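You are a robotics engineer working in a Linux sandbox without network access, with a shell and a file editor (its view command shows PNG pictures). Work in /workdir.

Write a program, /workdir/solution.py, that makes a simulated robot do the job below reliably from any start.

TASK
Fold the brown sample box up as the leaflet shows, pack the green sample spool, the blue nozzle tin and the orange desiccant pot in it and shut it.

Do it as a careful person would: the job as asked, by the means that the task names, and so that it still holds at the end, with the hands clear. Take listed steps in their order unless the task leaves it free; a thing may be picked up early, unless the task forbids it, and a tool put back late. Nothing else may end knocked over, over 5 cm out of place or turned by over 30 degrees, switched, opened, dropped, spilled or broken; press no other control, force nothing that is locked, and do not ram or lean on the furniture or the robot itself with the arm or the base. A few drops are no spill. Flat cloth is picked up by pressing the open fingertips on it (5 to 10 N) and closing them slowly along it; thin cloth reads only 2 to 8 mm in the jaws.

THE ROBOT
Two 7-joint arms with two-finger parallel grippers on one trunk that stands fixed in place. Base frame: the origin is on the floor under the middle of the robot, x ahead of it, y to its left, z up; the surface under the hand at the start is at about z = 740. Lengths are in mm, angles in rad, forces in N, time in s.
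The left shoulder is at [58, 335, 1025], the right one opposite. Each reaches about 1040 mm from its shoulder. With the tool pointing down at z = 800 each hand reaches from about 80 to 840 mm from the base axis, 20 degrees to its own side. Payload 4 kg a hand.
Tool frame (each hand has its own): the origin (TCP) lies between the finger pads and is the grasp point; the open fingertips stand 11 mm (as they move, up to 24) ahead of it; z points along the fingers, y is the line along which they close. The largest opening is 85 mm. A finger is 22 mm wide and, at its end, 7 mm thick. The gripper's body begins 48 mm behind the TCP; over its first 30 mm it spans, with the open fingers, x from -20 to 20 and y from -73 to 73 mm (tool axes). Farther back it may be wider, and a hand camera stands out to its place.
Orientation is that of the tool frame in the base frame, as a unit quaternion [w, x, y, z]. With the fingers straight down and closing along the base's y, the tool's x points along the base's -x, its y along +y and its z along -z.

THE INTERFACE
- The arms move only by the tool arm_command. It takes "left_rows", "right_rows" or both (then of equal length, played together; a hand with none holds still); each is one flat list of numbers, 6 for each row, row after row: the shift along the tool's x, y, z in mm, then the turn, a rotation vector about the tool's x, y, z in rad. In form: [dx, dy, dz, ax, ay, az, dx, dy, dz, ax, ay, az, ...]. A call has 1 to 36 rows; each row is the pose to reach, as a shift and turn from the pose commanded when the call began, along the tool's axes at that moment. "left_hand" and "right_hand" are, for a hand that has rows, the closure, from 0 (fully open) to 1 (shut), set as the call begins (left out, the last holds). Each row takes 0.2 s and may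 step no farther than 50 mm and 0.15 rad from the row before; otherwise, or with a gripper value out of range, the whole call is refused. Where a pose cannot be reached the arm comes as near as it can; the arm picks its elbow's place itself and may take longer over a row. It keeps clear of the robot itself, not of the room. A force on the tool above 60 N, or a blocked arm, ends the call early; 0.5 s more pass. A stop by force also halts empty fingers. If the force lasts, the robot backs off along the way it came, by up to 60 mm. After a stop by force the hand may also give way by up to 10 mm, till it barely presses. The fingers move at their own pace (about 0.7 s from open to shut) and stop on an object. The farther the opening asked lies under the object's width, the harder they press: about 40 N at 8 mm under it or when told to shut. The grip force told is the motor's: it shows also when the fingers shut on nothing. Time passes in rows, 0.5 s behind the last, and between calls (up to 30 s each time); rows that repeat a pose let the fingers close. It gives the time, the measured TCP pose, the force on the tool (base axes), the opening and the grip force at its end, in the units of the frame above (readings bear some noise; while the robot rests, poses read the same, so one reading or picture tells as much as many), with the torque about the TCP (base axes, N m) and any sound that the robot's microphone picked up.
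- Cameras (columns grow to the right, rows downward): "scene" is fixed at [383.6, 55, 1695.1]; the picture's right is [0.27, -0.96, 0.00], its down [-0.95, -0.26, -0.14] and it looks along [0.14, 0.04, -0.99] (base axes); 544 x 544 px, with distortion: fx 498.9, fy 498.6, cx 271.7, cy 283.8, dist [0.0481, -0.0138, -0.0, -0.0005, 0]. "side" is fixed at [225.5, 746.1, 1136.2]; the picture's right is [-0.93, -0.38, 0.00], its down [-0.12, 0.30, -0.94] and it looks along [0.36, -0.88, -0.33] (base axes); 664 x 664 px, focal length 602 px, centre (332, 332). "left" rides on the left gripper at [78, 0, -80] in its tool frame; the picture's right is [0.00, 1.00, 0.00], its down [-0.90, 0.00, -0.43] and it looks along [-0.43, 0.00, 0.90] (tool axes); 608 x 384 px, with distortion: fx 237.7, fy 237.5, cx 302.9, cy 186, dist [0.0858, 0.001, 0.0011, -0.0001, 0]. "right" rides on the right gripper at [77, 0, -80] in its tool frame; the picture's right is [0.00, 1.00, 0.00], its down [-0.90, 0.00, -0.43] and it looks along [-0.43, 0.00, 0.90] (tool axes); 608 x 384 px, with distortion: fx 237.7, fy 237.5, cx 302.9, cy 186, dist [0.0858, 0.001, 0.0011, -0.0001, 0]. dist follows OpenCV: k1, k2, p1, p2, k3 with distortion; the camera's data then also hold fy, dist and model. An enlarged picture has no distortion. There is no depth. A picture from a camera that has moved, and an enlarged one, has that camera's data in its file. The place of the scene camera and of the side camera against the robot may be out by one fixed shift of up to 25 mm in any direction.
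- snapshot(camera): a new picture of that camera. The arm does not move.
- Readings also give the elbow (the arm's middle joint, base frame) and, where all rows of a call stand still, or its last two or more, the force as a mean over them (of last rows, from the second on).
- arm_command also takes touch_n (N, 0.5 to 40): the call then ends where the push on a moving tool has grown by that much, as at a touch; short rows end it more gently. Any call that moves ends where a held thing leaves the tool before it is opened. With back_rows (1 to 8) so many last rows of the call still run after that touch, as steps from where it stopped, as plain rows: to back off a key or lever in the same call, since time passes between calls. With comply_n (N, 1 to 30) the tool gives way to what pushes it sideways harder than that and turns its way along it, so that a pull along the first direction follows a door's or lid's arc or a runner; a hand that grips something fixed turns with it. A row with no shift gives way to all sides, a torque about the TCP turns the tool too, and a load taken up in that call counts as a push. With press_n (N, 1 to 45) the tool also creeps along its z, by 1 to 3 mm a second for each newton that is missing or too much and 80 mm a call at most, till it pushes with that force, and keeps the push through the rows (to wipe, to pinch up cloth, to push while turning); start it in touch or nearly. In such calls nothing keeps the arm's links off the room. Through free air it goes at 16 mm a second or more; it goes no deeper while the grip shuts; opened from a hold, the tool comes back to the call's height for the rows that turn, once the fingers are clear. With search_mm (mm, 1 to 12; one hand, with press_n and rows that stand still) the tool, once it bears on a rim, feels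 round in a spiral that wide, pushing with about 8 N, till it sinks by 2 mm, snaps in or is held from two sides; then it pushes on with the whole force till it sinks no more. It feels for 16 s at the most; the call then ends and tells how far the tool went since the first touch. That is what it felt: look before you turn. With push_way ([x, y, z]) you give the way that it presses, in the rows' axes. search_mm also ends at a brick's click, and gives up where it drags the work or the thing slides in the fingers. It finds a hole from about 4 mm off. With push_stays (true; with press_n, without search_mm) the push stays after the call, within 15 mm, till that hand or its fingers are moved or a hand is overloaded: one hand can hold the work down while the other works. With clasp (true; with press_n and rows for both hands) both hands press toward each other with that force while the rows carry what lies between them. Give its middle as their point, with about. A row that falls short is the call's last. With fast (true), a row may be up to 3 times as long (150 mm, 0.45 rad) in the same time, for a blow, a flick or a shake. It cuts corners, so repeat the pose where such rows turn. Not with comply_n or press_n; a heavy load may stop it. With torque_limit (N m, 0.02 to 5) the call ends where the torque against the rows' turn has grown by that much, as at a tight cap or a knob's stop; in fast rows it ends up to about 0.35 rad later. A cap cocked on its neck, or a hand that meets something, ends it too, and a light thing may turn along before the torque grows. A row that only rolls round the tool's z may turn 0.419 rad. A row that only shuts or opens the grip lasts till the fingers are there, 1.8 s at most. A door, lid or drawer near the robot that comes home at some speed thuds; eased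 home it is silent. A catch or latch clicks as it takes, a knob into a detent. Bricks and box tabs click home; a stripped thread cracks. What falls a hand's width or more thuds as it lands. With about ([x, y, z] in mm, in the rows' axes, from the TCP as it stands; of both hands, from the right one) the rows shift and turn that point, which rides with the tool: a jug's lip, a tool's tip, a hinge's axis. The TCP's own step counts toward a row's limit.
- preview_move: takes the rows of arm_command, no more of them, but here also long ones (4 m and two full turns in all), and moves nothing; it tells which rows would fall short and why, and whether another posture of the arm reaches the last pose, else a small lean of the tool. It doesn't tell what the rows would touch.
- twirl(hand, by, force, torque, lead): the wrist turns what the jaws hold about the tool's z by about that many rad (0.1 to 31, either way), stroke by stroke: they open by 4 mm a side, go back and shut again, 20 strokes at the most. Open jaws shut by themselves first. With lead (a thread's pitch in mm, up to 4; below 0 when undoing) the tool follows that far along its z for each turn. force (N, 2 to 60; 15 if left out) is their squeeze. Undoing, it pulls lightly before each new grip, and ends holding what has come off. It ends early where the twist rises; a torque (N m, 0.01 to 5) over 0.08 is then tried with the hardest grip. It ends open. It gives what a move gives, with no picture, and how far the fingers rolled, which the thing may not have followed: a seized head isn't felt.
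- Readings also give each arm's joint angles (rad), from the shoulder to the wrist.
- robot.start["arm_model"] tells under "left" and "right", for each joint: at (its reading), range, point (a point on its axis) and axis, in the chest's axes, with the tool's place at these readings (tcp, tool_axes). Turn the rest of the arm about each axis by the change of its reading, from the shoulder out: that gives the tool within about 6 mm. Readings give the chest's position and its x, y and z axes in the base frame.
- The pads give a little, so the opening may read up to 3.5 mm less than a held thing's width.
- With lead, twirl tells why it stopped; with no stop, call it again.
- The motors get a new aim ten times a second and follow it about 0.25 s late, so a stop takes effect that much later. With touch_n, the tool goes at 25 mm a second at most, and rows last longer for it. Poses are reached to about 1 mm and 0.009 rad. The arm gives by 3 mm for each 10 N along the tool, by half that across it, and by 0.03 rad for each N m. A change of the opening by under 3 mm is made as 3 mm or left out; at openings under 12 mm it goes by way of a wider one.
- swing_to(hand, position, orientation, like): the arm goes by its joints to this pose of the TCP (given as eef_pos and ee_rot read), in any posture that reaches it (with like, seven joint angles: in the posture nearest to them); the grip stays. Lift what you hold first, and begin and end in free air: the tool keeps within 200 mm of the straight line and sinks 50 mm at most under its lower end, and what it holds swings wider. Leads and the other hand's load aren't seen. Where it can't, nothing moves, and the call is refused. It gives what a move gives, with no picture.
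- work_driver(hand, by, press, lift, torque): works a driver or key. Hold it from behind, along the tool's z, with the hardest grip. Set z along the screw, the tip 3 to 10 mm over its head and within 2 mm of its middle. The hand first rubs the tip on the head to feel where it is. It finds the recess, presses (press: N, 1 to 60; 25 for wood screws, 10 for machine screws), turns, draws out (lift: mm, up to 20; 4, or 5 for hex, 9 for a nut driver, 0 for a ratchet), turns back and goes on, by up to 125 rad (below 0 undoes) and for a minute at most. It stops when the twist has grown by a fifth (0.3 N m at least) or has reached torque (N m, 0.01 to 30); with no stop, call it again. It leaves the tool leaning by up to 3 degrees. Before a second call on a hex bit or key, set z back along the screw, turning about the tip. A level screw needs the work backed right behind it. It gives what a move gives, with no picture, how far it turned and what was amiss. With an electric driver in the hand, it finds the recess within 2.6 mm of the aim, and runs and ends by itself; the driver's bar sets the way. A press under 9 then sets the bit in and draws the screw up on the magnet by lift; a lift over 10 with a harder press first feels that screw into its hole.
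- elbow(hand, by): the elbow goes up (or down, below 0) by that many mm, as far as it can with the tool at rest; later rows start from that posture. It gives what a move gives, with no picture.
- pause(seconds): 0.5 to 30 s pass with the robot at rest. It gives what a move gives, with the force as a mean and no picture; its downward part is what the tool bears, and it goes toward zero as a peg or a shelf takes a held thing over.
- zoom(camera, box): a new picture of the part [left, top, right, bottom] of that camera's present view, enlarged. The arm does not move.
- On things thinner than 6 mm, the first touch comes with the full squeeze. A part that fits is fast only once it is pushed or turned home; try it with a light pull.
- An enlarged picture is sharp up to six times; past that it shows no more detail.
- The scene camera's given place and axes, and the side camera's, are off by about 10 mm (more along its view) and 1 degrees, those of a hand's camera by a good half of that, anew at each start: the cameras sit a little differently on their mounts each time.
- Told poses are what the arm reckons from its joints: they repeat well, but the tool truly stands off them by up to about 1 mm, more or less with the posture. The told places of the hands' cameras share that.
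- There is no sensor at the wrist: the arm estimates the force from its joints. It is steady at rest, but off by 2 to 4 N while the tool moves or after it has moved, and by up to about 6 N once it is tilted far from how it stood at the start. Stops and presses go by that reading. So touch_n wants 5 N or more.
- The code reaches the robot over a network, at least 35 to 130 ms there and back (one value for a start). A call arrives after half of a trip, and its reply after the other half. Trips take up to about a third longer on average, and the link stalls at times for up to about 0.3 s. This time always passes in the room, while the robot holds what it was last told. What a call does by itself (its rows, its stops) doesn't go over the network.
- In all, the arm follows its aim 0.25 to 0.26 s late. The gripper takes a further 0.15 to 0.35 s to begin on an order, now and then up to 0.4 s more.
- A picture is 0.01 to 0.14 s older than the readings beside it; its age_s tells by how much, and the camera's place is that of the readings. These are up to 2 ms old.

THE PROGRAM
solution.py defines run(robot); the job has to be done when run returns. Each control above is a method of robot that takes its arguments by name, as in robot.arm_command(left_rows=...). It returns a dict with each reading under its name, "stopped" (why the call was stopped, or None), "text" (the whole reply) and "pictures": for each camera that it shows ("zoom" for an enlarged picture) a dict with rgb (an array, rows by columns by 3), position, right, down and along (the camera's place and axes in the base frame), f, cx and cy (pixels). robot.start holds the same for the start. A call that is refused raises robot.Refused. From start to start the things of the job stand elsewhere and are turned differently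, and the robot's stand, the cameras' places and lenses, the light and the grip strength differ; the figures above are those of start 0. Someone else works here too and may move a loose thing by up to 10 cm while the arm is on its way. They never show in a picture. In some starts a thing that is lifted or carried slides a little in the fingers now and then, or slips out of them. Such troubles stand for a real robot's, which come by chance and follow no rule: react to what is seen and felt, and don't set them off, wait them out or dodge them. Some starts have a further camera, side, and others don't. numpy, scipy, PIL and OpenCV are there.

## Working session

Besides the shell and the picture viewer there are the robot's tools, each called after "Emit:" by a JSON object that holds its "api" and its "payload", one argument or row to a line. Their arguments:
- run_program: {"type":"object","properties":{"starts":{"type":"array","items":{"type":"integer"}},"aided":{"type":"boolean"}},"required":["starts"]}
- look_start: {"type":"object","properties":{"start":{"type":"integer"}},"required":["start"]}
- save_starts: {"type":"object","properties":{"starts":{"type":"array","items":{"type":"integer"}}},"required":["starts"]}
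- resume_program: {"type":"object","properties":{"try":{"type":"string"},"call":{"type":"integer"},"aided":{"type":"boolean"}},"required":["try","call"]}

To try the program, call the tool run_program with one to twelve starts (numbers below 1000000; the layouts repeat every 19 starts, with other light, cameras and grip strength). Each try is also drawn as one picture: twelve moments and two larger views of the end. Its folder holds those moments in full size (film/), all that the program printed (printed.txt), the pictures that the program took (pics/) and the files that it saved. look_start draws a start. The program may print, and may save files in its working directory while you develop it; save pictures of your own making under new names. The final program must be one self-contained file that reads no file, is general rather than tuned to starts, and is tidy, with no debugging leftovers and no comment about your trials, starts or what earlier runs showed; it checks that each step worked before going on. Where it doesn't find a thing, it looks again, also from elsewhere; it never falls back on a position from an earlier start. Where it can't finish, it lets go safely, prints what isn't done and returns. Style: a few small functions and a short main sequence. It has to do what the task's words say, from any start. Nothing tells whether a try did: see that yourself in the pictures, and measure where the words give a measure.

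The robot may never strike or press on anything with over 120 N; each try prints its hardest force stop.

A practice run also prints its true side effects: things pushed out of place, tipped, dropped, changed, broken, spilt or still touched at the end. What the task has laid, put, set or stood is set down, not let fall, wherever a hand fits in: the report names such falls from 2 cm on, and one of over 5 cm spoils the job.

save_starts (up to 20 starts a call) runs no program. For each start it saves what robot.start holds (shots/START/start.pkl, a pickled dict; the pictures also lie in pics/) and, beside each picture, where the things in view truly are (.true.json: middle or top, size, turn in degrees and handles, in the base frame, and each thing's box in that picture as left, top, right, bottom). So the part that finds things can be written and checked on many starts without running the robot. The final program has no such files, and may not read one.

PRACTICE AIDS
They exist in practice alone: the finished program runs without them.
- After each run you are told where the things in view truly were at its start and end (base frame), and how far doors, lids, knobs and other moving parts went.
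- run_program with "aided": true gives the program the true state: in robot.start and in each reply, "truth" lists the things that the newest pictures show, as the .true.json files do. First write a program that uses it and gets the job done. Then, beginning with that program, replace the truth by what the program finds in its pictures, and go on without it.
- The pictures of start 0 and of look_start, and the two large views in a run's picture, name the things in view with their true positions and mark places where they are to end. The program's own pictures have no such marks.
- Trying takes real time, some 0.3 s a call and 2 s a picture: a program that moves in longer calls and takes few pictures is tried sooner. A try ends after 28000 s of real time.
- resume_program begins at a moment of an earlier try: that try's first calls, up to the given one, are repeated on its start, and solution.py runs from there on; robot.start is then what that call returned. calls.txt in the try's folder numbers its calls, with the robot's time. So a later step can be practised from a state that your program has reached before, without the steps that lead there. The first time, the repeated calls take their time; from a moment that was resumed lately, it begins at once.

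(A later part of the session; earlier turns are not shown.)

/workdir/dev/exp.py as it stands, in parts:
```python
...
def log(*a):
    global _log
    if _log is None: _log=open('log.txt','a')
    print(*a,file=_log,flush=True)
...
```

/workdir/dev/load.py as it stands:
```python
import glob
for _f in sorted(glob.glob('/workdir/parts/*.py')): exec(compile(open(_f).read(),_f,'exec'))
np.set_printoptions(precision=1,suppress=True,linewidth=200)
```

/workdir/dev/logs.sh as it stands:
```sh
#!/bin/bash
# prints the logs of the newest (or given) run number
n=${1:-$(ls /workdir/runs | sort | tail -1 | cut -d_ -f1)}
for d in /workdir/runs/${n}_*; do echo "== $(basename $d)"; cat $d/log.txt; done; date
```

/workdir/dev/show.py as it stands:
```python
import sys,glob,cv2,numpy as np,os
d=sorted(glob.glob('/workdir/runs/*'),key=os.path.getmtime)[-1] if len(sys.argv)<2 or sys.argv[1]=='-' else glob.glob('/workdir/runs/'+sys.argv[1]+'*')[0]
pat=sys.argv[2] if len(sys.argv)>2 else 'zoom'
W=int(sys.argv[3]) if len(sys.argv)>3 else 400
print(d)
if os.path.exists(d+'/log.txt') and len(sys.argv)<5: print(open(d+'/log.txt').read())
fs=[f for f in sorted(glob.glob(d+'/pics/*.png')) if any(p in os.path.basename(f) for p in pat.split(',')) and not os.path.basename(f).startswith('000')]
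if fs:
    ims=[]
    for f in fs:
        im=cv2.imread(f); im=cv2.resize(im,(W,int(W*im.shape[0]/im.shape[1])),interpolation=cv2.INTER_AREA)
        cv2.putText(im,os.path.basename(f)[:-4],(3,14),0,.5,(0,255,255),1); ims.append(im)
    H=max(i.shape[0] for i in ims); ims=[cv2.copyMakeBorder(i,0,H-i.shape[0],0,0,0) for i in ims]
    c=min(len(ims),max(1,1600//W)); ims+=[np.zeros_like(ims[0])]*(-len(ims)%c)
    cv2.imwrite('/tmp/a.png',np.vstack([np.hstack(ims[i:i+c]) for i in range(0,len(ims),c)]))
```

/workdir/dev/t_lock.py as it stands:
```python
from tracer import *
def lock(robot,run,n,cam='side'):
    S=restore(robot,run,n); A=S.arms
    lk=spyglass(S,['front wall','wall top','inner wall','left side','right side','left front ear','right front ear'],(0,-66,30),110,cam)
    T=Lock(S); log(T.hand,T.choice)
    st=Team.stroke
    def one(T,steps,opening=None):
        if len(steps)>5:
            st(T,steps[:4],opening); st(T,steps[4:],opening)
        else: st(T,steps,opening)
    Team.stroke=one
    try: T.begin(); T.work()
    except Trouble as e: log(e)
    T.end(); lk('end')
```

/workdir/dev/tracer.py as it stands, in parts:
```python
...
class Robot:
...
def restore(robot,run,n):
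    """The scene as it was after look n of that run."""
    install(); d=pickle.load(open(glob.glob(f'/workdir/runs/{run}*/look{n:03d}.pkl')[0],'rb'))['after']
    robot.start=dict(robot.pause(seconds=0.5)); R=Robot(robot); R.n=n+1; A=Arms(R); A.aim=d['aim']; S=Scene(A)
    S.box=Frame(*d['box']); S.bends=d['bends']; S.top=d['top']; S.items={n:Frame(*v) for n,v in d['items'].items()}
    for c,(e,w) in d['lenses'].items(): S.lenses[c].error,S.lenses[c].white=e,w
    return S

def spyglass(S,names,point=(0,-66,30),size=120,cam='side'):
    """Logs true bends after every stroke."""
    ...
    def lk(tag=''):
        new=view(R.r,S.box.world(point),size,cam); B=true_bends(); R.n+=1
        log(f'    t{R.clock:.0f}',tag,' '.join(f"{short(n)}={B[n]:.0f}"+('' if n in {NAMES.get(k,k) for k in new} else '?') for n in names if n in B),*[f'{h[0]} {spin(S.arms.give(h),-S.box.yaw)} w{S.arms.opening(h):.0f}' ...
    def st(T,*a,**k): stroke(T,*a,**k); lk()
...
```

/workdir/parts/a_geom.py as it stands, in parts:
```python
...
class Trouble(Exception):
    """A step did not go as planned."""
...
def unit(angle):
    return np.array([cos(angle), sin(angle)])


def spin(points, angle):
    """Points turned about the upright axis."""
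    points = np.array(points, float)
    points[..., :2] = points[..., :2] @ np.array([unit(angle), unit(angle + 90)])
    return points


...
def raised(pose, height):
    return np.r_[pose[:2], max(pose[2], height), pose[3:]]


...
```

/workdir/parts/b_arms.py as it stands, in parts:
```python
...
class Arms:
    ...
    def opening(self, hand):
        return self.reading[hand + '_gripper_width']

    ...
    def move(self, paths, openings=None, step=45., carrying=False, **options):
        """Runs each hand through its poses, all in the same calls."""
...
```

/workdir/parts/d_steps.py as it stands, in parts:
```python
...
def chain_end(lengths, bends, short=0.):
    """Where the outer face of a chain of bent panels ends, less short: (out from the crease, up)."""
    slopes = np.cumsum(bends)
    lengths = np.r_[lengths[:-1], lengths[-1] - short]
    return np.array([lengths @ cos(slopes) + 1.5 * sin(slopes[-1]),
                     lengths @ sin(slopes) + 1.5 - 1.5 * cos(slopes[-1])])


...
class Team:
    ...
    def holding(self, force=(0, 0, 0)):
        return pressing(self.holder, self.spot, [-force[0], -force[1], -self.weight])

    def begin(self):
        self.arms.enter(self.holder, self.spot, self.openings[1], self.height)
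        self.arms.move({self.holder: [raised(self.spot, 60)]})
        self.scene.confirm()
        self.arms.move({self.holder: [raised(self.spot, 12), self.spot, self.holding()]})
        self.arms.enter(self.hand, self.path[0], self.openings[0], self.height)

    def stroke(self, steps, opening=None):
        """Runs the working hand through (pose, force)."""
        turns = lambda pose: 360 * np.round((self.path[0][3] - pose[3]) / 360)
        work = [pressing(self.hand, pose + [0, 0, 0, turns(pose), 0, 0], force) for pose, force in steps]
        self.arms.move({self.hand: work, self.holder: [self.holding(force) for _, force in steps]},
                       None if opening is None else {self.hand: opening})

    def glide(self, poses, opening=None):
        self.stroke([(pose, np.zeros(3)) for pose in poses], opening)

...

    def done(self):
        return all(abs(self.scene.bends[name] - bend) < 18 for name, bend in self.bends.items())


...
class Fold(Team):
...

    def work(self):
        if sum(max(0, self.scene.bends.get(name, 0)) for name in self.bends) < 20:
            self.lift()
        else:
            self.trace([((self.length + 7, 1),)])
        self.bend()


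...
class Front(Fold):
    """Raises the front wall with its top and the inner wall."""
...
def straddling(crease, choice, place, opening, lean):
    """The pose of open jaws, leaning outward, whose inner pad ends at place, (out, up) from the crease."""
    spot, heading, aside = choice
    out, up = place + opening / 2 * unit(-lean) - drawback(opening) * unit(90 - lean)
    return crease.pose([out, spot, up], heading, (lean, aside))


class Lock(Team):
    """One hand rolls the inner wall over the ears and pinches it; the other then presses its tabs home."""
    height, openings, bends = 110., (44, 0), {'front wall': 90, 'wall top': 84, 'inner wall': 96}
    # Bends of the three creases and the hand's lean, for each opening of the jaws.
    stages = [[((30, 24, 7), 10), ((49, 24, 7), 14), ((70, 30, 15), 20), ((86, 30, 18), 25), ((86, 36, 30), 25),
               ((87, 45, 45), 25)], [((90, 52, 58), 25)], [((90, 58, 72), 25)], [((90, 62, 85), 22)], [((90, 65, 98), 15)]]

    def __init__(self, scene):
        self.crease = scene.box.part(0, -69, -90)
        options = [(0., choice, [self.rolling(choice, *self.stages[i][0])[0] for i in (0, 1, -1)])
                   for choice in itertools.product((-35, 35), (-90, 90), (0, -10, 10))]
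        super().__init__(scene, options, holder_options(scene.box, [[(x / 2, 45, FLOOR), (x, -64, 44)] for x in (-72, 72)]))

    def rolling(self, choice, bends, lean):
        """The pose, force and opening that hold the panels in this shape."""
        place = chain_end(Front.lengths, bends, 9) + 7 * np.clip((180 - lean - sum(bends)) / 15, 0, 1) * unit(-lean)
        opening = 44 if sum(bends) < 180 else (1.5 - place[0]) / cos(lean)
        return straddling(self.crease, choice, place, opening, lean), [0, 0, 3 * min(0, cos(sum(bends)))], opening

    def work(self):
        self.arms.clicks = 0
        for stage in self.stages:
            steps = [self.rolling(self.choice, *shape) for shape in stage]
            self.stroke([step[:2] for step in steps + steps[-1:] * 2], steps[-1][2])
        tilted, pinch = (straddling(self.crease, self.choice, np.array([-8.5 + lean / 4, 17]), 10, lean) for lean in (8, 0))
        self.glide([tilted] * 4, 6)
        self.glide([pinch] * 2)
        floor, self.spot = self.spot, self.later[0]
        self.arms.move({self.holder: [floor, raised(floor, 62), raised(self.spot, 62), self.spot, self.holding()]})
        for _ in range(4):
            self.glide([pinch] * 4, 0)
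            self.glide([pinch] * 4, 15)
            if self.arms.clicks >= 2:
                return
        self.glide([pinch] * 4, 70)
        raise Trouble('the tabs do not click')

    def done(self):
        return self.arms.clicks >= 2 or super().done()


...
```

Emit:
{"api": "resume_program", "payload": {
  "try": "073_start24",
  "call": 129,
  "aided": true
}}

```text
start 24: the program ran to its end; ended at 328 s after 56 calls; force stops 0; side effects: none; picture: runs/075_start24/film.png
truly, at the start (base frame, mm): brown sample box middle [512.0, -54.0, 741.0], turned -69.0 degrees; green sample spool middle [559.0, 197.0, 752.0], turned 22.0 degrees; brown sample box inside top [513.0, -53.0, 743.0], turned -69.0 degrees; blue nozzle tin middle [422.0, -258.0, 750.0], turned -37.0 degrees; orange desiccant pot middle [642.0, -249.0, 754.0], turned -116.0 degrees; brown sample box right front ear middle [466.0, -191.0, 741.0], turned to -0.0 degrees (shut 90.0, open 0.0); brown sample box left side middle [472.0, 51.0, 741.0], turned to 0.0 degrees (shut 90.0, open 0.0); brown sample box left back ear middle [555.0, 82.0, 741.0], turned to 0.0 degrees (shut 90.0, open 0.0); brown sample box left front ear middle [387.0, 19.0, 741.0], turned to -0.0 degrees (shut 90.0, open 0.0); brown sample box right side middle [551.0, -159.0, 741.0], turned to 0.0 degrees (shut 90.0, open 0.0); brown sample box wall top middle [405.0, -94.0, 741.0], turned to -0.0 degrees (shut 90.0, open 0.0); brown sample box front wall middle [428.0, -86.0, 741.0], turned to -0.0 degrees (shut 90.0, open 0.0); brown sample box inner wall middle [383.0, -102.0, 741.0], turned to -0.0 degrees (shut 90.0, open 0.0); brown sample box left lid wing middle [641.0, 104.0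, 741.0], turned to 0.0 degrees (shut 90.0, open 0.0); brown sample box right back ear middle [634.0, -127.0, 741.0], turned to 0.0 degrees (shut 90.0, open 0.0); brown sample box back wall middle [596.0, -22.0, 741.0], turned to -0.0 degrees (shut 90.0, open 0.0)
truly, at the end (base frame, mm): brown sample box middle [511.0, -55.0, 742.0], turned -69.0 degrees; green sample spool middle [559.0, 197.0, 752.0], turned 22.0 degrees; brown sample box inside top [513.0, -55.0, 743.0], turned -69.0 degrees; blue nozzle tin middle [422.0, -258.0, 750.0], turned -37.0 degrees; orange desiccant pot middle [642.0, -249.0, 754.0], turned -116.0 degrees; yellow cloth middle [613.0, 479.0, 758.0], its own corners [[541.0, 550.0, 743.0], [611.0, 472.0, 743.0], [738.0, 434.0, 743.0], [544.0, 466.0, 743.0]], 25% lying open; brown sample box right front ear middle [474.0, -141.0, 762.0], turned to 89.5 degrees (shut 90.0, open 0.0); brown sample box right side middle [544.0, -141.0, 762.0], turned to 89.4 degrees (shut 90.0, open 0.0); brown sample box wall top middle [450.0, -79.0, 783.0], turned to 81.9 degrees (shut 90.0, open 0.0); brown sample box front wall middle [447.0, -80.0, 762.0], turned to 89.3 degrees (shut 90.0, open 0.0); brown sample box inner wall middle [453.0, -78.0, 763.0], turned to 97.0 degrees (shut 90.0, open 0.0); brown sample box left front ear middle [426.0, -17.0, 762.0], turned to 89.5 degrees (shut 90.0, open 0.0); brown sample box left side middle [479.0, 30.0, 762.0], turned to 89.5 degrees (shut 90.0, open 0.0); brown sample box right back ear middle [600.0, -95.0, 762.0], turned to 84.1 degrees (shut 90.0, open 0.0)
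truly, parts that move: brown sample box right front ear turns from 90 (shut) to 0 (open) degrees: -0 at the start, -0 to 92.3 on the way, 89.5 at the end; brown sample box left side turns from 90 (shut) to 0 (open) degrees: 0 at the start, 0 to 89.6 on the way, 89.5 at the end; brown sample box left back ear turns from 90 (shut) to 0 (open) degrees: 0 at the start, 0 to 88.5 on the way, 88.4 at the end; brown sample box left front ear turns from 90 (shut) to 0 (open) degrees: -0 at the start, -0 to 91.2 on the way, 89.5 at the end; brown sample box right side turns from 90 (shut) to 0 (open) degrees: 0 at the start, 0 to 89.6 on the way, 89.4 at the end; brown sample box wall top turns from 90 (shut) to 0 (open) degrees: -0 at the start, -0 to 94.3 on the way, 81.9 at the end; brown sample box front wall turns from 90 (shut) to 0 (open) degrees: -0 at the start, -0 to 90.7 on the way, 89.3 at the end; brown sample box inner wall turns from 90 (shut) to 0 (open) degrees: -0 at the start, -0 to 109 on the way, 97 at the end
```

```bash
cd /workdir; python3 dev/show.py - zoom 320; tail -5 $(ls -dt runs/* | head -1)/printed.txt
```

```text
/workdir/runs/075_start24
left (-35, -90, -10)
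    t295  fw=91 top=12 iw=30 LS=88 RS=86 LFE=90 RFE=90 l [-0.2 -0.   0.4] w44 r [ 0.3  7.2 17.1] w0
    t296  fw=91 top=33 iw=52 LS=88 RS=86 LFE=90 RFE=90 l [-0.   0.6  3. ] w46 r [ 0.3  7.2 17.1] w0
    t298  fw=91 top=60 iw=53 LS=88 RS=87 LFE=91 RFE=92 l [-0.1  0.3  3.1] w38 r [ 0.3  7.2 17.1] w0
    t300  fw=91 top=76 iw=48 LS=88 RS=88 LFE=91 RFE=92 l [-0.5  1.4  2.4] w34 r [ 0.3  7.2 17.1] w0
    t301  fw=87 top=89 iw=53 LS=89 RS=89 LFE=89 RFE=89 l [-0.7  1.4  2. ] w28 r [ 0.3  7.2 17.1] w0
    t302  fw=88 top=94 iw=64 LS=90 RS=90 LFE=90 RFE=90 l [-1.2  1.4  0.3] w20 r [ 0.3  7.2 17.1] w0
    t304  fw=88 top=94 iw=65 LS=90 RS=90 LFE=89 RFE=89 l [-0.4  5.5  0.3] w19 r [ 0.3  6.5 17.1] w0
    t305  fw=88 top=93 iw=67 LS=90 RS=90 LFE=90 RFE=90 l [-0.4  2.6  0.8] w19 r [ 0.3  6.4 17.1] w0
    t308  fw=89 top=89 iw=72 LS=90 RS=90 LFE=90 RFE=90 l [-0.   1.1  0.8] w18 r [ 1.7  4.5 12.8] w0
    t310  fw=88 top=89 iw=72 LS=90 RS=90 LFE=90 RFE=90 l [0.  1.  0.9] w18 r [ 1.6  4.4 12.8] w0
    t312  fw=89 top=82 iw=83 LS=90 RS=90 LFE=90 RFE=90 l [-0.1  0.3  1. ] w16 r [ 1.7  4.6 13.1] w0
    t315  fw=88 top=80 iw=87 LS=90 RS=89 LFE=90 RFE=89 l [-0.3  0.1  0.9] w16 r [ 1.6  4.1 13.2] w0
    t317  fw=90 top=71 iw=109 LS=90 RS=89 LFE=90 RFE=90 l [-0.3 -1.8  1.1] w10 r [ 1.7  4.7 13.7] w0
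   t319 #177  heard: click, click
    t319  fw=89 top=82 iw=97 LS=90 RS=89 LFE=90 RFE=90 l [ 0.9 -1.3  1. ] w15 r [ 1.5  4.2 13.1] w0
    t328 end fw=89 top=82 iw=97 LS=90 RS=89 LFE=90 RFE=90 l [0.4 0.  0.2] w44 r [ 0.4 -0.3  0.5] w0
```

```bash
cd /workdir; python3 - <<'EOF'
import glob,cv2,numpy as np
fs=sorted(glob.glob('runs/075_start24/pics/*zoom.png'))
print(fs)
ims=[cv2.resize(cv2.imread(f),(530,530)) for f in fs[1:7]]
cv2.imwrite('/tmp/a.png',np.vstack([np.hstack(ims[:3]),np.hstack(ims[3:])]))
EOF
```

```text
['runs/075_start24/pics/163_zoom.png', 'runs/075_start24/pics/187_zoom.png', 'runs/075_start24/pics/189_zoom.png', 'runs/075_start24/pics/191_zoom.png', 'runs/075_start24/pics/193_zoom.png', 'runs/075_start24/pics/195_zoom.png', 'runs/075_start24/pics/198_zoom.png', 'runs/075_start24/pics/200_zoom.png', 'runs/075_start24/pics/202_zoom.png', 'runs/075_start24/pics/205_zoom.png', 'runs/075_start24/pics/207_zoom.png', 'runs/075_start24/pics/209_zoom.png', 'runs/075_start24/pics/211_zoom.png', 'runs/075_start24/pics/214_zoom.png', 'runs/075_start24/pics/216_zoom.png', 'runs/075_start24/pics/221_zoom.png']
```

View /tmp/a.png

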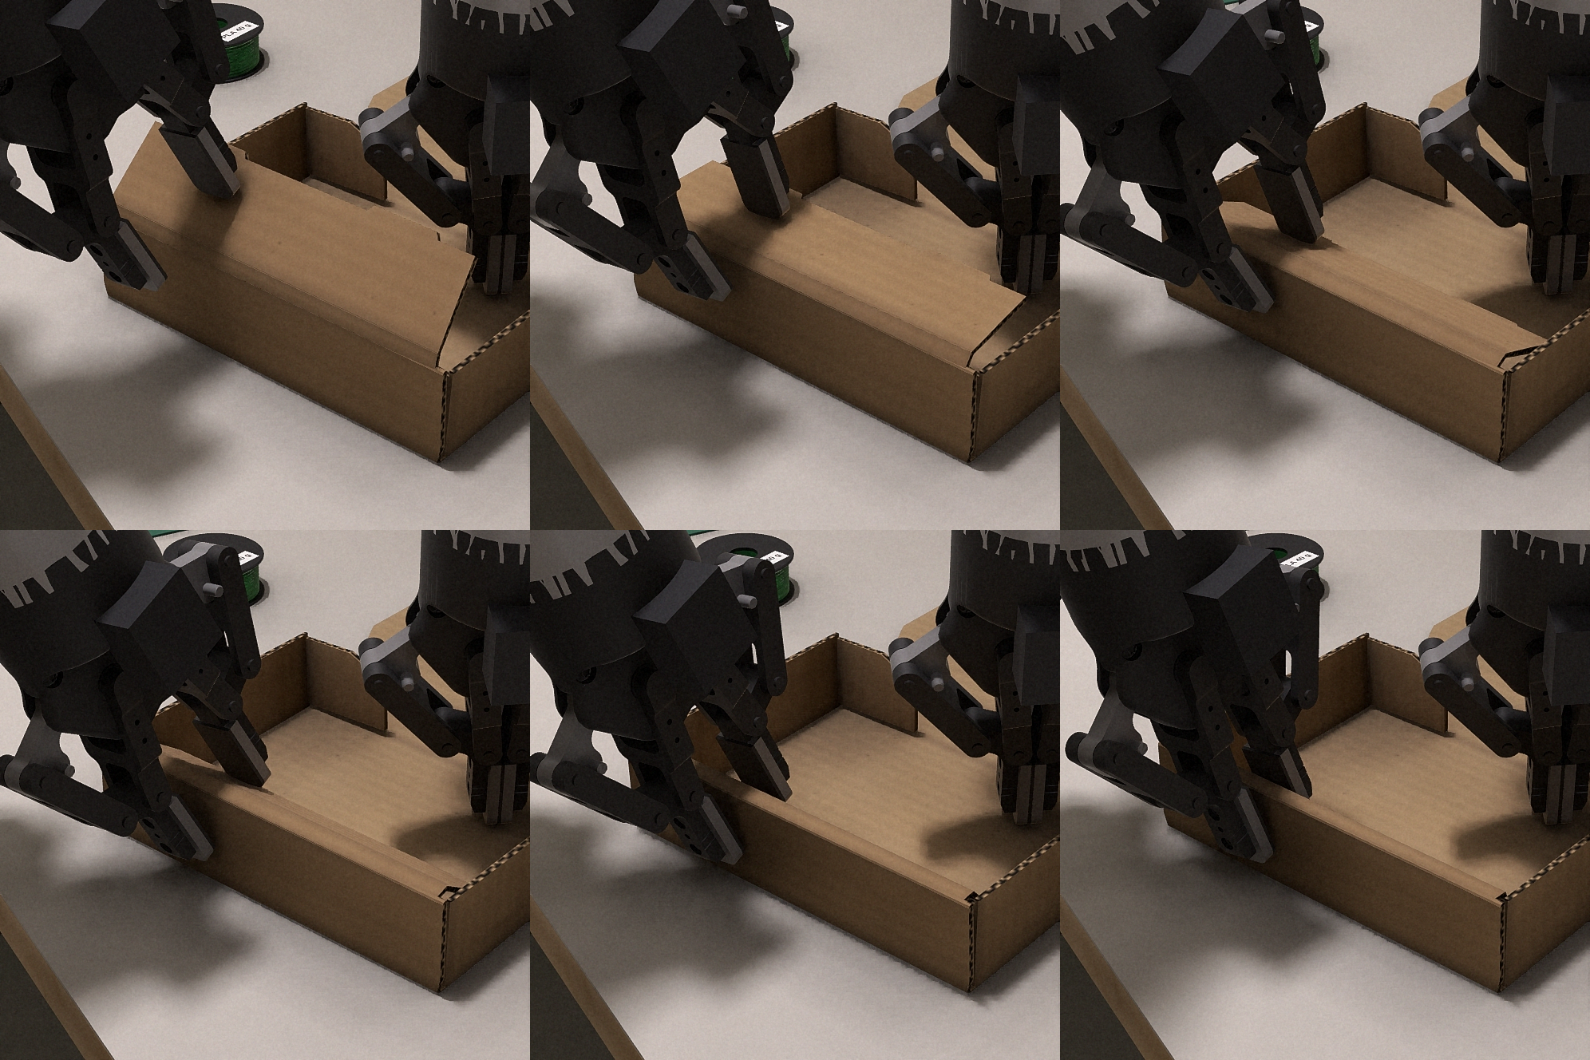

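```bash
cd /workdir; python3 - <<'EOF'
p='parts/d_steps.py'; s=open(p).read()
s=s.replace("[((90, 52, 58), 25)], [((90, 58, 72), 25)], [((90, 62, 85), 22)], [((90, 65, 98), 15)]]","[((90, 52, 58), 25)], [((90, 58, 72), 25)], [((89, 62, 85), 25)], [((85, 68, 90), 24)]]")
s=s.replace("place = chain_end(Front.lengths, bends, 9) + 7 *","short = np.interp(sum(bends), [175, 240], [8, 14])\n        place = chain_end(Front.lengths, bends, short) + 7 *")
s=s.replace('''        tilted, pinch = (straddling(self.crease, self.choice, np.array([-8.5 + lean / 4, 17]), 10, lean) for lean in (8, 0))
        self.glide([tilted] * 4, 6)
        self.glide([pinch] * 2)
''','''        tilted, pinch = (straddling(self.crease, self.choice, spin([-8.5, 19], -lean) + [0, 1.5], 10, lean) for lean in (20, 0))
        self.glide([tilted] * 4, 6)
        self.glide([pinch] * 2)
''')
open(p,'w').write(s)
EOF
```

```text
(no output)
```

Emit:
{"api": "resume_program", "payload": {
  "try": "073_start24",
  "call": 129,
  "aided": true
}}

```text
start 24: the program ran to its end; ended at 331 s after 60 calls; force stops 0; side effects: none; picture: runs/076_start24/film.png
truly, at the start (base frame, mm): brown sample box middle [512.0, -54.0, 741.0], turned -69.0 degrees; green sample spool middle [559.0, 197.0, 752.0], turned 22.0 degrees; brown sample box inside top [513.0, -53.0, 743.0], turned -69.0 degrees; blue nozzle tin middle [422.0, -258.0, 750.0], turned -37.0 degrees; orange desiccant pot middle [642.0, -249.0, 754.0], turned -116.0 degrees; brown sample box right front ear middle [466.0, -191.0, 741.0], turned to -0.0 degrees (shut 90.0, open 0.0); brown sample box left side middle [472.0, 51.0, 741.0], turned to 0.0 degrees (shut 90.0, open 0.0); brown sample box left back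 ear middle [555.0, 82.0, 741.0], turned to 0.0 degrees (shut 90.0, open 0.0); brown sample box left front ear middle [387.0, 19.0, 741.0], turned to -0.0 degrees (shut 90.0, open 0.0); brown sample box right side middle [551.0, -159.0, 741.0], turned to 0.0 degrees (shut 90.0, open 0.0); brown sample box wall top middle [405.0, -94.0, 741.0], turned to -0.0 degrees (shut 90.0, open 0.0); brown sample box front wall middle [428.0, -86.0, 741.0], turned to -0.0 degrees (shut 90.0, open 0.0); brown sample box inner wall middle [383.0, -102.0, 741.0], turned to -0.0 degrees (shut 90.0, open 0.0); brown sample box left lid wing middle [641.0, 104.0, 741.0], turned to 0.0 degrees (shut 90.0, open 0.0); brown sample box right back ear middle [634.0, -127.0, 741.0], turned to 0.0 degrees (shut 90.0, open 0.0); brown sample box back wall middle [596.0, -22.0, 741.0], turned to -0.0 degrees (shut 90.0, open 0.0)
truly, at the end (base frame, mm): brown sample box middle [512.0, -55.0, 742.0], turned -69.0 degrees; green sample spool middle [559.0, 197.0, 752.0], turned 22.0 degrees; brown sample box inside top [513.0, -55.0, 743.0], turned -69.0 degrees; blue nozzle tin middle [422.0, -258.0, 750.0], turned -37.0 degrees; orange desiccant pot middle [642.0, -249.0, 754.0], turned -116.0 degrees; yellow cloth middle [613.0, 479.0, 758.0], its own corners [[541.0, 550.0, 743.0], [611.0, 472.0, 743.0], [738.0, 434.0, 743.0], [544.0, 466.0, 743.0]], 25% lying open; brown sample box right front ear middle [474.0, -140.0, 762.0], turned to 89.5 degrees (shut 90.0, open 0.0); brown sample box right side middle [544.0, -141.0, 762.0], turned to 89.7 degrees (shut 90.0, open 0.0); brown sample box wall top middle [450.0, -79.0, 782.0], turned to 95.0 degrees (shut 90.0, open 0.0); brown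 sample box front wall middle [447.0, -80.0, 762.0], turned to 89.3 degrees (shut 90.0, open 0.0); brown sample box inner wall middle [453.0, -78.0, 762.0], turned to 84.0 degrees (shut 90.0, open 0.0); brown sample box left front ear middle [426.0, -17.0, 762.0], turned to 89.5 degrees (shut 90.0, open 0.0); brown sample box left side middle [479.0, 30.0, 762.0], turned to 89.7 degrees (shut 90.0, open 0.0); brown sample box right back ear middle [600.0, -95.0, 762.0], turned to 84.2 degrees (shut 90.0, open 0.0)
truly, parts that move: brown sample box right front ear turns from 90 (shut) to 0 (open) degrees: -0 at the start, -0 to 91.7 on the way, 89.5 at the end; brown sample box left side turns from 90 (shut) to 0 (open) degrees: 0 at the start, 0 to 89.7 on the way, 89.7 at the end; brown sample box left back ear turns from 90 (shut) to 0 (open) degrees: 0 at the start, 0 to 88.5 on the way, 88.4 at the end; brown sample box left front ear turns from 90 (shut) to 0 (open) degrees: -0 at the start, -0 to 90.8 on the way, 89.5 at the end; brown sample box right side turns from 90 (shut) to 0 (open) degrees: 0 at the start, 0 to 89.7 on the way, 89.7 at the end; brown sample box wall top turns from 90 (shut) to 0 (open) degrees: -0 at the start, -0 to 95 on the way, 95 at the end; brown sample box front wall turns from 90 (shut) to 0 (open) degrees: -0 at the start, -0 to 90.7 on the way, 89.3 at the end; brown sample box inner wall turns from 90 (shut) to 0 (open) degrees: -0 at the start, -0 to 109 on the way, 84 at the end
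```

Emit:
{"api": "resume_program", "payload": {
  "try": "073_start1",
  "call": 130,
  "aided": true
}}

```text
start 1: the program ran to its end; ended at 337 s after 50 calls; force stops 0; side effects: none; picture: runs/077_start1/film.png
truly, at the start (base frame, mm): brown sample box middle [498.0, 44.0, 741.0], turned -94.0 degrees; green sample spool middle [534.0, 223.0, 752.0], turned 136.0 degrees; brown sample box inside top [499.0, 44.0, 743.0], turned -94.0 degrees; blue nozzle tin middle [514.0, -198.0, 750.0], turned -149.0 degrees; orange desiccant pot middle [360.0, -187.0, 754.0], turned -66.0 degrees; brown sample box left side middle [506.0, 156.0, 741.0], turned to 0.0 degrees (shut 90.0, open 0.0); brown sample box left back ear middle [595.0, 149.0, 741.0], turned to 0.0 degrees (shut 90.0, open 0.0); brown sample box left front ear middle [415.0, 163.0, 741.0], turned to -0.0 degrees (shut 90.0, open 0.0); brown sample box right side middle [489.0, -68.0, 741.0], turned to 0.0 degrees (shut 90.0, open 0.0); brown sample box right back ear middle [578.0, -74.0, 741.0], turned to 0.0 degrees (shut 90.0, open 0.0); brown sample box right front ear middle [398.0, -60.0, 741.0], turned to -0.0 degrees (shut 90.0, open 0.0); brown sample box front wall middle [408.0, 51.0, 741.0], turned to -0.0 degrees (shut 90.0, open 0.0); brown sample box back wall middle [587.0, 37.0, 741.0], turned to -0.0 degrees (shut 90.0, open 0.0); brown sample box left lid wing middle [682.0, 132.0, 741.0], turned to 0.0 degrees (shut 90.0, open 0.0); brown sample box wall top middle [384.0, 53.0, 741.0], turned to -0.0 degrees (shut 90.0, open 0.0); brown sample box inner wall middle [361.0, 55.0, 741.0], turned to 0.0 degrees (shut 90.0, open 0.0)
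truly, at the end (base frame, mm): brown sample box middle [499.0, 46.0, 741.0], turned -92.0 degrees; green sample spool middle [534.0, 223.0, 752.0], turned 136.0 degrees; brown sample box inside top [500.0, 46.0, 743.0], turned -92.0 degrees; blue nozzle tin middle [514.0, -198.0, 750.0], turned -149.0 degrees; orange desiccant pot middle [360.0, -187.0, 754.0], turned -66.0 degrees; yellow cloth middle [563.0, 529.0, 758.0], its own corners [[491.0, 599.0, 743.0], [561.0, 522.0, 743.0], [688.0, 484.0, 743.0], [494.0, 516.0, 743.0]], 25% lying open; brown sample box left front ear middle [434.0, 116.0, 763.0], turned to 84.8 degrees (shut 90.0, open 0.0); brown sample box left side middle [503.0, 139.0, 762.0], turned to 87.1 degrees (shut 90.0, open 0.0); planet carrier middle [619.0, -546.0, 758.0], turned -81.0 degrees; brown sample box inner wall middle [423.0, 49.0, 793.0], turned to 33.2 degrees (shut 90.0, open 0.0); brown sample box wall top middle [406.0, 50.0, 777.0], turned to 57.0 degrees (shut 90.0, open 0.0); ring gear middle [579.0, -672.0, 754.0], turned -108.0 degrees; brown sample box front wall middle [417.0, 50.0, 758.0], turned to 52.3 degrees (shut 90.0, open 0.0); brown sample box left back ear middle [570.0, 113.0, 763.0], turned to 84.0 degrees (shut 90.0, open 0.0); brown sample box right side middle [495.0, -45.0, 762.0], turned to 90.9 degrees (shut 90.0, open 0.0); brown sample box right front ear middle [430.0, -16.0, 762.0], turned to 88.1 degrees (shut 90.0, open 0.0)
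truly, parts that move: brown sample box left side turns from 90 (shut) to 0 (open) degrees: 0 at the start, 0 to 148.6 on the way, 87.1 at the end; brown sample box left back ear turns from 90 (shut) to 0 (open) degrees: 0 at the start, -36.9 to 144.4 on the way, 84 at the end; brown sample box left front ear turns from 90 (shut) to 0 (open) degrees: -0 at the start, -37 to 145.3 on the way, 84.8 at the end; brown sample box right side turns from 90 (shut) to 0 (open) degrees: 0 at the start, 0 to 156 on the way, 90.9 at the end; brown sample box right back ear turns from 90 (shut) to 0 (open) degrees: 0 at the start, -63.7 to 151.8 on the way, 88.9 at the end; brown sample box right front ear turns from 90 (shut) to 0 (open) degrees: -0 at the start, -63.7 to 150.8 on the way, 88.1 at the end; brown sample box front wall turns from 90 (shut) to 0 (open) degrees: -0 at the start, -0.2 to 90.9 on the way, 52.3 at the end; brown sample box back wall turns from 90 (shut) to 0 (open) degrees: -0 at the start, -0 to 0.3 on the way, -0 at the end
```

```bash
cd /workdir; dev/logs.sh 076; dev/logs.sh 077; tail -5 $(ls -dt runs/* | head -1)/printed.txt
```

```text
== 076_start24
left (-35, -90, -10)
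    t297  fw=91 top=12 iw=29 LS=88 RS=86 LFE=90 RFE=90 l [-0.5  0.3  0.7] w44 r [-0.4  8.1 20. ] w0
    t298  fw=91 top=33 iw=52 LS=88 RS=86 LFE=90 RFE=90 l [-0.4  0.4  3. ] w46 r [-0.3  8.1 20. ] w0
    t299  fw=91 top=55 iw=57 LS=88 RS=87 LFE=91 RFE=92 l [-0.7  1.   3.2] w38 r [-0.3  8.1 20. ] w0
    t301  fw=90 top=72 iw=55 LS=88 RS=88 LFE=90 RFE=91 l [-1.   0.7  2.4] w30 r [-0.3  8.1 20. ] w0
   t302 #160 stopped in row 3 (left hand): the held thing left the tool; the comman
    t303  fw=87 top=80 iw=62 LS=88 RS=88 LFE=89 RFE=89 l [-1.1  1.2  2. ] w25 r [-0.   7.4 20. ] w0
   t305 #163 stopped in row 3 (left hand): the held thing left the tool; the comman
    t306  fw=88 top=79 iw=77 LS=88 RS=88 LFE=89 RFE=89 l [-0.3  1.1  1.2] w19 r [ 0.1  7.5 20.1] w0
    t307  fw=88 top=81 iw=83 LS=88 RS=88 LFE=89 RFE=89 l [-0.2  8.4  0.9] w17 r [-0.5  6.8 19.9] w0
    t309  fw=89 top=78 iw=87 LS=88 RS=88 LFE=90 RFE=90 l [-0.1  0.4  3.1] w15 r [-0.7  6.5 19.8] w0
    t312  fw=89 top=78 iw=89 LS=88 RS=88 LFE=90 RFE=90 l [1.1 0.5 3.1] w14 r [-0.   6.5 15.9] w0
    t315  fw=88 top=79 iw=89 LS=88 RS=88 LFE=89 RFE=89 l [ 1.7 -0.3  2. ] w15 r [-0.1  6.1 16. ] w0
    t317  fw=89 top=73 iw=98 LS=88 RS=88 LFE=90 RFE=90 l [ 1.6 -0.2  2.3] w13 r [-0.1  6.4 16.4] w0
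    t318  fw=89 top=75 iw=96 LS=88 RS=88 LFE=89 RFE=89 l [ 1.3 -0.7  2.5] w15 r [-0.1  6.1 16.5] w0
    t320  fw=90 top=71 iw=109 LS=88 RS=88 LFE=90 RFE=90 l [ 1.4 -0.   2.7] w9 r [-0.2  6.9 16.8] w0
   t322 #181  heard: click, click
    t322  fw=89 top=93 iw=86 LS=89 RS=89 LFE=90 RFE=90 l [ 2.3 -0.5  3. ] w15 r [-0.2  7.2 14.3] w0
    t331 end fw=89 top=95 iw=84 LS=90 RS=90 LFE=90 RFE=90 l [ 1.  -1.1 -0.1] w44 r [-0.4 -0.  -2.7] w0
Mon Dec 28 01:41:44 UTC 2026
== 077_start1
left (-35, -90, -10)
    t299  fw=91 top=28 iw=10 LS=85 RS=91 LFE=91 RFE=90 l [-0.3 -0.5  0.7] w44 r [-3.3  6.2 19.6] w0
    t300  fw=91 top=60 iw=18 LS=85 RS=91 LFE=95 RFE=94 l [-0.2  1.7  2.9] w46 r [-3.3  6.2 19.6] w0
    t301  fw=91 top=82 iw=18 LS=88 RS=91 LFE=97 RFE=96 l [-0.4  0.8  4.5] w39 r [-3.3  6.2 19.6] w0
    t303  fw=91 top=97 iw=17 LS=91 RS=91 LFE=94 RFE=94 l [-0.4  1.6  3.6] w33 r [-3.3  6.2 19.6] w0
    t305  fw=91 top=98 iw=27 LS=91 RS=91 LFE=92 RFE=92 l [-0.5  2.5  4.6] w28 r [-3.3  6.2 19.6] w0
    t306  fw=90 top=98 iw=44 LS=91 RS=91 LFE=90 RFE=91 l [-0.4  2.5  3.5] w22 r [-3.3  6.2 19.6] w0
    t308  fw=88 top=98 iw=59 LS=91 RS=91 LFE=90 RFE=90 l [-0.   8.2  3.2] w17 r [-3.3  5.5 19.6] w0
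    t309  fw=88 top=98 iw=59 LS=91 RS=91 LFE=90 RFE=90 l [-0.4  0.6  5.6] w16 r [-3.6  5.5 19.6] w0
    t313  fw=89 top=97 iw=60 LS=91 RS=91 LFE=90 RFE=90 l [-0.5  1.8  5.8] w16 r [-2.5  2.9 14.3] w0
    t315  fw=89 top=98 iw=53 LS=91 RS=91 LFE=90 RFE=90 l [-0.2  2.3  6.9] w18 r [-2.5  3.  14.4] w0
    t316  fw=89 top=97 iw=60 LS=91 RS=91 LFE=90 RFE=90 l [-0.3  1.   6.6] w16 r [-2.5  3.1 14.3] w0
    t318  fw=89 top=98 iw=53 LS=91 RS=91 LFE=90 RFE=90 l [-0.4  1.7  6.5] w18 r [-2.5  3.3 14.3] w0
    t320  fw=89 top=97 iw=59 LS=91 RS=91 LFE=90 RFE=90 l [-0.6  0.8  6.2] w16 r [-2.5  3.4 14.3] w0
    t323  fw=89 top=98 iw=52 LS=91 RS=91 LFE=90 RFE=90 l [-0.6  0.8  7.2] w18 r [-2.4  3.7 14.2] w0
    t325  fw=89 top=97 iw=59 LS=91 RS=91 LFE=90 RFE=90 l [-0.6 -0.3  7. ] w16 r [-2.4  3.7 14.2] w0
    t327  fw=89 top=98 iw=53 LS=91 RS=91 LFE=90 RFE=90 l [-0.9 -0.1  6.6] w18 r [-2.4  3.8 14.2] w0
    t330  fw=90 top=97 iw=34 LS=91 RS=91 LFE=90 RFE=90 l [-0.5 -0.6  5.5] w70 r [-2.4  3.9 14.2] w0
the tabs do not click
    t336 end fw=52 top=57 iw=33 LS=87 RS=91 LFE=85 RFE=88 l [ 0.1  0.8 -0.2] w70 r [ 1.6 -0.9  0.3] w0
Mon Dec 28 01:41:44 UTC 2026
```

```bash
cd /workdir
python3 - <<'EOF'
p='parts/d_steps.py'; s=open(p).read()
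s=s.replace("[((90, 52, 58), 25)], [((90, 58, 72), 25)], [((89, 62, 85), 25)], [((85, 68, 90), 24)]]","[((90, 55, 55), 25)], [((90, 65, 63), 22)], [((90, 74, 68), 12)], [((90, 82, 71), 2)]]")
s=s.replace("short = np.interp(sum(bends), [175, 240], [8, 14])\n        place = chain_end(Front.lengths, bends, short) + 7 *","place = chain_end(Front.lengths, bends, 8) + 7 *")
a=s.index("    def work(self):\n        self.arms.clicks = 0"); b=s.index("    def done(self):\n        return self.arms.clicks")
s=s[:a]+'''    def pinch(self, opening, *leans):
        """Moves the jaws, rocking the hand about its outer fingertip, which lies on the front wall."""
        gap = self.arms.opening(self.hand)
        self.glide([straddling(self.crease, self.choice, [1.5, 14] - gap * unit(-lean), gap, lean) for lean in leans], opening)

    def tuck(self):
        """Squeezes the inner wall upright; rocking outward lifts its tabs over the floor."""
        for _ in range(4):
            self.pinch(None, -5)
            self.pinch(0, -5, -5, -3, -1, 1, 3, 5, 7, 7)
            if self.arms.opening(self.hand) < 13:
                return self.pinch(0, 0)
            self.pinch(self.arms.opening(self.hand) + 4, 7, 7, 7)

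    def work(self):
        self.arms.clicks = 0
        for stage in self.stages:
            steps = [self.rolling(self.choice, *shape) for shape in stage]
            self.stroke([step[:2] for step in steps + steps[-1:] * 2], steps[-1][2])
        self.tuck()
        floor, self.spot = self.spot, self.later[0]
        self.arms.move({self.holder: [floor, raised(floor, 62), raised(self.spot, 62), self.spot, self.holding()]})
        for _ in range(4):
            self.pinch(0, 0, 0, 0, 0)
            self.pinch(15, 0, 0, 0, 0)
            if self.arms.clicks >= 2:
                return
        self.pinch(70, 0, 0, 0, 0)
        raise Trouble('the tabs do not click')

'''+s[b:]
open(p,'w').write(s)
p='dev/t_lock.py'; s=open(p).read()
s=s.replace("        if len(steps)>5:","        if len(steps)==9:\n            st(T,steps[:4],opening); st(T,steps[4:],opening)\n        elif len(steps)>5:")
open(p,'w').write(s)
EOF
```

```text
(no output)
```

Emit:
{"api": "resume_program", "payload": {
  "try": "073_start1",
  "call": 130,
  "aided": true
}}

```text
start 1: the program ran to its end; ended at 343 s after 60 calls; force stops 0; side effects: none; picture: runs/078_start1/film.png
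truly, at the start (base frame, mm): brown sample box middle [498.0, 44.0, 741.0], turned -94.0 degrees; green sample spool middle [534.0, 223.0, 752.0], turned 136.0 degrees; brown sample box inside top [499.0, 44.0, 743.0], turned -94.0 degrees; blue nozzle tin middle [514.0, -198.0, 750.0], turned -149.0 degrees; orange desiccant pot middle [360.0, -187.0, 754.0], turned -66.0 degrees; brown sample box left side middle [506.0, 156.0, 741.0], turned to 0.0 degrees (shut 90.0, open 0.0); brown sample box left back ear middle [595.0, 149.0, 741.0], turned to 0.0 degrees (shut 90.0, open 0.0); brown sample box left front ear middle [415.0, 163.0, 741.0], turned to -0.0 degrees (shut 90.0, open 0.0); brown sample box right side middle [489.0, -68.0, 741.0], turned to 0.0 degrees (shut 90.0, open 0.0); brown sample box right back ear middle [578.0, -74.0, 741.0], turned to 0.0 degrees (shut 90.0, open 0.0); brown sample box right front ear middle [398.0, -60.0, 741.0], turned to -0.0 degrees (shut 90.0, open 0.0); brown sample box front wall middle [408.0, 51.0, 741.0], turned to -0.0 degrees (shut 90.0, open 0.0); brown sample box back wall middle [587.0, 37.0, 741.0], turned to -0.0 degrees (shut 90.0, open 0.0); brown sample box left lid wing middle [682.0, 132.0, 741.0], turned to 0.0 degrees (shut 90.0, open 0.0); brown sample box wall top middle [384.0, 53.0, 741.0], turned to -0.0 degrees (shut 90.0, open 0.0); brown sample box inner wall middle [361.0, 55.0, 741.0], turned to 0.0 degrees (shut 90.0, open 0.0)
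truly, at the end (base frame, mm): brown sample box middle [498.0, 45.0, 742.0], turned -95.0 degrees; green sample spool middle [534.0, 223.0, 752.0], turned 136.0 degrees; brown sample box inside top [500.0, 45.0, 743.0], turned -95.0 degrees; blue nozzle tin middle [514.0, -198.0, 750.0], turned -149.0 degrees; orange desiccant pot middle [360.0, -187.0, 754.0], turned -66.0 degrees; yellow cloth middle [563.0, 529.0, 758.0], its own corners [[491.0, 599.0, 743.0], [561.0, 522.0, 743.0], [688.0, 484.0, 743.0], [494.0, 516.0, 743.0]], 25% lying open; brown sample box left front ear middle [438.0, 116.0, 762.0], turned to 89.5 degrees (shut 90.0, open 0.0); brown sample box left side middle [506.0, 136.0, 762.0], turned to 89.8 degrees (shut 90.0, open 0.0); planet carrier middle [619.0, -546.0, 758.0], turned -81.0 degrees; brown sample box wall top middle [432.0, 51.0, 782.0], turned to 95.0 degrees (shut 90.0, open 0.0); ring gear middle [579.0, -672.0, 754.0], turned -108.0 degrees; brown sample box front wall middle [429.0, 51.0, 762.0], turned to 89.3 degrees (shut 90.0, open 0.0); brown sample box inner wall middle [436.0, 50.0, 762.0], turned to 84.0 degrees (shut 90.0, open 0.0); brown sample box left back ear middle [572.0, 107.0, 762.0], turned to 84.0 degrees (shut 90.0, open 0.0); brown sample box right side middle [490.0, -46.0, 762.0], turned to 90.4 degrees (shut 90.0, open 0.0); brown sample box right front ear middle [426.0, -15.0, 762.0], turned to 89.5 degrees (shut 90.0, open 0.0)
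truly, parts that move: brown sample box left side turns from 90 (shut) to 0 (open) degrees: 0 at the start, 0 to 90.7 on the way, 89.8 at the end; brown sample box left back ear turns from 90 (shut) to 0 (open) degrees: 0 at the start, 0 to 84 on the way, 84 at the end; brown sample box left front ear turns from 90 (shut) to 0 (open) degrees: -0 at the start, -0 to 95.7 on the way, 89.5 at the end; brown sample box right side turns from 90 (shut) to 0 (open) degrees: 0 at the start, 0 to 91 on the way, 90.4 at the end; brown sample box right back ear turns from 90 (shut) to 0 (open) degrees: 0 at the start, 0 to 88.9 on the way, 88.8 at the end; brown sample box right front ear turns from 90 (shut) to 0 (open) degrees: -0 at the start, -0 to 95.5 on the way, 89.5 at the end; brown sample box front wall turns from 90 (shut) to 0 (open) degrees: -0 at the start, -0 to 90.9 on the way, 89.3 at the end; brown sample box back wall turns from 90 (shut) to 0 (open) degrees: -0 at the start, -0.5 to 0.4 on the way, -0.2 at the end
```

```bash
cd /workdir; dev/logs.sh; tail -5 $(ls -dt runs/* | head -1)/printed.txt
```

```text
== 078_start1
right (35, 90, 10)
    t300  fw=91 top=29 iw=10 LS=85 RS=91 LFE=91 RFE=90 l [ 1.7  7.1 18.4] w0 r [1.2 0.2 0.8] w44
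    t301  fw=91 top=61 iw=18 LS=85 RS=91 LFE=96 RFE=95 l [ 1.7  7.2 18.4] w0 r [0.6 1.1 2.6] w46
    t303  fw=91 top=86 iw=19 LS=89 RS=91 LFE=96 RFE=96 l [ 1.7  7.2 18.5] w0 r [0.5 0.2 2.9] w42
   t304 #148 stopped in row 3 (right hand): the held thing left the tool; the comma
    t305  fw=91 top=98 iw=21 LS=91 RS=91 LFE=93 RFE=94 l [ 1.3  6.8 18.3] w0 r [-0.   0.5  2.8] w35
    t307  fw=91 top=98 iw=37 LS=91 RS=91 LFE=92 RFE=92 l [ 1.4  6.8 18.3] w0 r [-0.1  1.1  1.9] w30
    t309  fw=90 top=98 iw=51 LS=91 RS=91 LFE=90 RFE=90 l [ 1.4  6.9 18.3] w0 r [-0.4  0.9  1.4] w24
    t310  fw=90 top=98 iw=55 LS=91 RS=91 LFE=90 RFE=90 l [ 1.5  6.9 18.3] w0 r [-0.4 -1.2  2.2] w26
    t312  fw=90 top=96 iw=59 LS=91 RS=91 LFE=90 RFE=90 l [ 1.5  7.  18.3] w0 r [-0.6 -2.1  1.7] w22
    t313  fw=88 top=96 iw=61 LS=90 RS=91 LFE=90 RFE=90 l [ 1.5  7.  18.3] w0 r [-0.5 -2.7  1.3] w20
    t315  fw=88 top=96 iw=53 LS=90 RS=91 LFE=90 RFE=90 l [ 1.5  7.1 18.3] w0 r [-0.1  2.2  0.5] w25
    t316  fw=89 top=98 iw=58 LS=90 RS=91 LFE=90 RFE=90 l [ 1.4  7.1 18.3] w0 r [ 0.2 -2.2  0.8] w26
    t318  fw=90 top=86 iw=75 LS=89 RS=90 LFE=90 RFE=90 l [ 1.4  7.2 18.3] w0 r [-0.3 -2.7  0.8] w20
    t320  fw=88 top=85 iw=78 LS=89 RS=90 LFE=89 RFE=90 l [ 1.5  7.3 18.3] w0 r [-0.1 -3.9 -0. ] w18
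    t321  fw=88 top=84 iw=71 LS=89 RS=90 LFE=89 RFE=89 l [ 1.5  7.3 18.3] w0 r [-0.2  2.3 -0.3] w23
    t322  fw=90 top=89 iw=70 LS=89 RS=90 LFE=91 RFE=90 l [ 1.5  7.3 18.3] w0 r [-0.2 -1.4  0.2] w24
    t324  fw=91 top=70 iw=101 LS=88 RS=90 LFE=90 RFE=90 l [ 1.6  7.7 18.5] w0 r [-0.  -4.   0.6] w14
    t326  fw=90 top=70 iw=106 LS=88 RS=90 LFE=90 RFE=90 l [ 1.6  7.9 18.5] w0 r [-0.2 -4.9 -0.9] w12
    t326  fw=90 top=70 iw=107 LS=88 RS=90 LFE=90 RFE=90 l [ 1.6  8.  18.5] w0 r [-0.1  0.6  0.2] w11
   t329 #179  heard: click, click
    t331  fw=90 top=85 iw=96 LS=89 RS=90 LFE=90 RFE=90 l [ 1.6  6.4 13.9] w0 r [-0.1 -0.1 -0.9] w10
    t333  fw=90 top=95 iw=84 LS=90 RS=90 LFE=90 RFE=90 l [ 1.6  6.7 12.9] w0 r [-0.9 -0.8 -0.9] w14
    t343 end fw=89 top=95 iw=84 LS=90 RS=90 LFE=90 RFE=90 l [-0.4  1.8 -1.5] w0 r [-1.5  0.  -1.1] w44
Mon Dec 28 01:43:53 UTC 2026
```

```bash
cd /workdir; sed -i "s/w{S.arms.opening(h):.0f}' for h in HANDS\])/w{S.arms.opening(h):.1f}\/{S.arms.reading[h+\"_gripper_force\"]:.0f}N' for h in HANDS if S.arms.opening(h)>2 or not getattr(S,'brief',0)])/" dev/tracer.py
cat > solution.py <<'EOF'
import sys; sys.path.insert(0,'/workdir/dev')
from tracer import *
def run(robot):
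    S=restore(robot,'073_start1',130); A=S.arms; S.brief=1
    T=Lock(S); T.begin()
    for stage in T.stages:
        steps = [T.rolling(T.choice, *shape) for shape in stage]
        T.stroke([step[:2] for step in steps + steps[-1:] * 2], steps[-1][2])
    lk=spyglass(S,['front wall','wall top','inner wall'],(0,-66,30),110,'scene')
    def P(lean,z=14,gap=None,out=0):
        gap=gap or A.opening(T.hand); return straddling(T.crease,T.choice,[1.5+out,z]-gap*unit(-lean),gap,lean)
    log('rest'); T.glide([P(0,14,24)]*2)
    log('shut'); T.glide([P(0,14,20)]*5,0)
    log('wait'); T.glide([P(0,14,20)]*10)
    log('reorder 3'); T.glide([P(0,14,20)]*5,3)
    log('reorder 0'); T.glide([P(0,14,20)]*5,0)
    log('rock'); T.glide([P(8,14,20)]*3); T.glide([P(16,14,20)]*3)
    log('back'); T.glide([P(0,14,20)]*3)
    log('pull'); T.stroke([(P(0,14,20),spin([14,0,0],T.crease.yaw))]*4)
    T.glide([P(0,14,20)]*3)
    T.glide([P(0,14,20)]*4,70); T.end()
EOF
```

```text
(no output)
```

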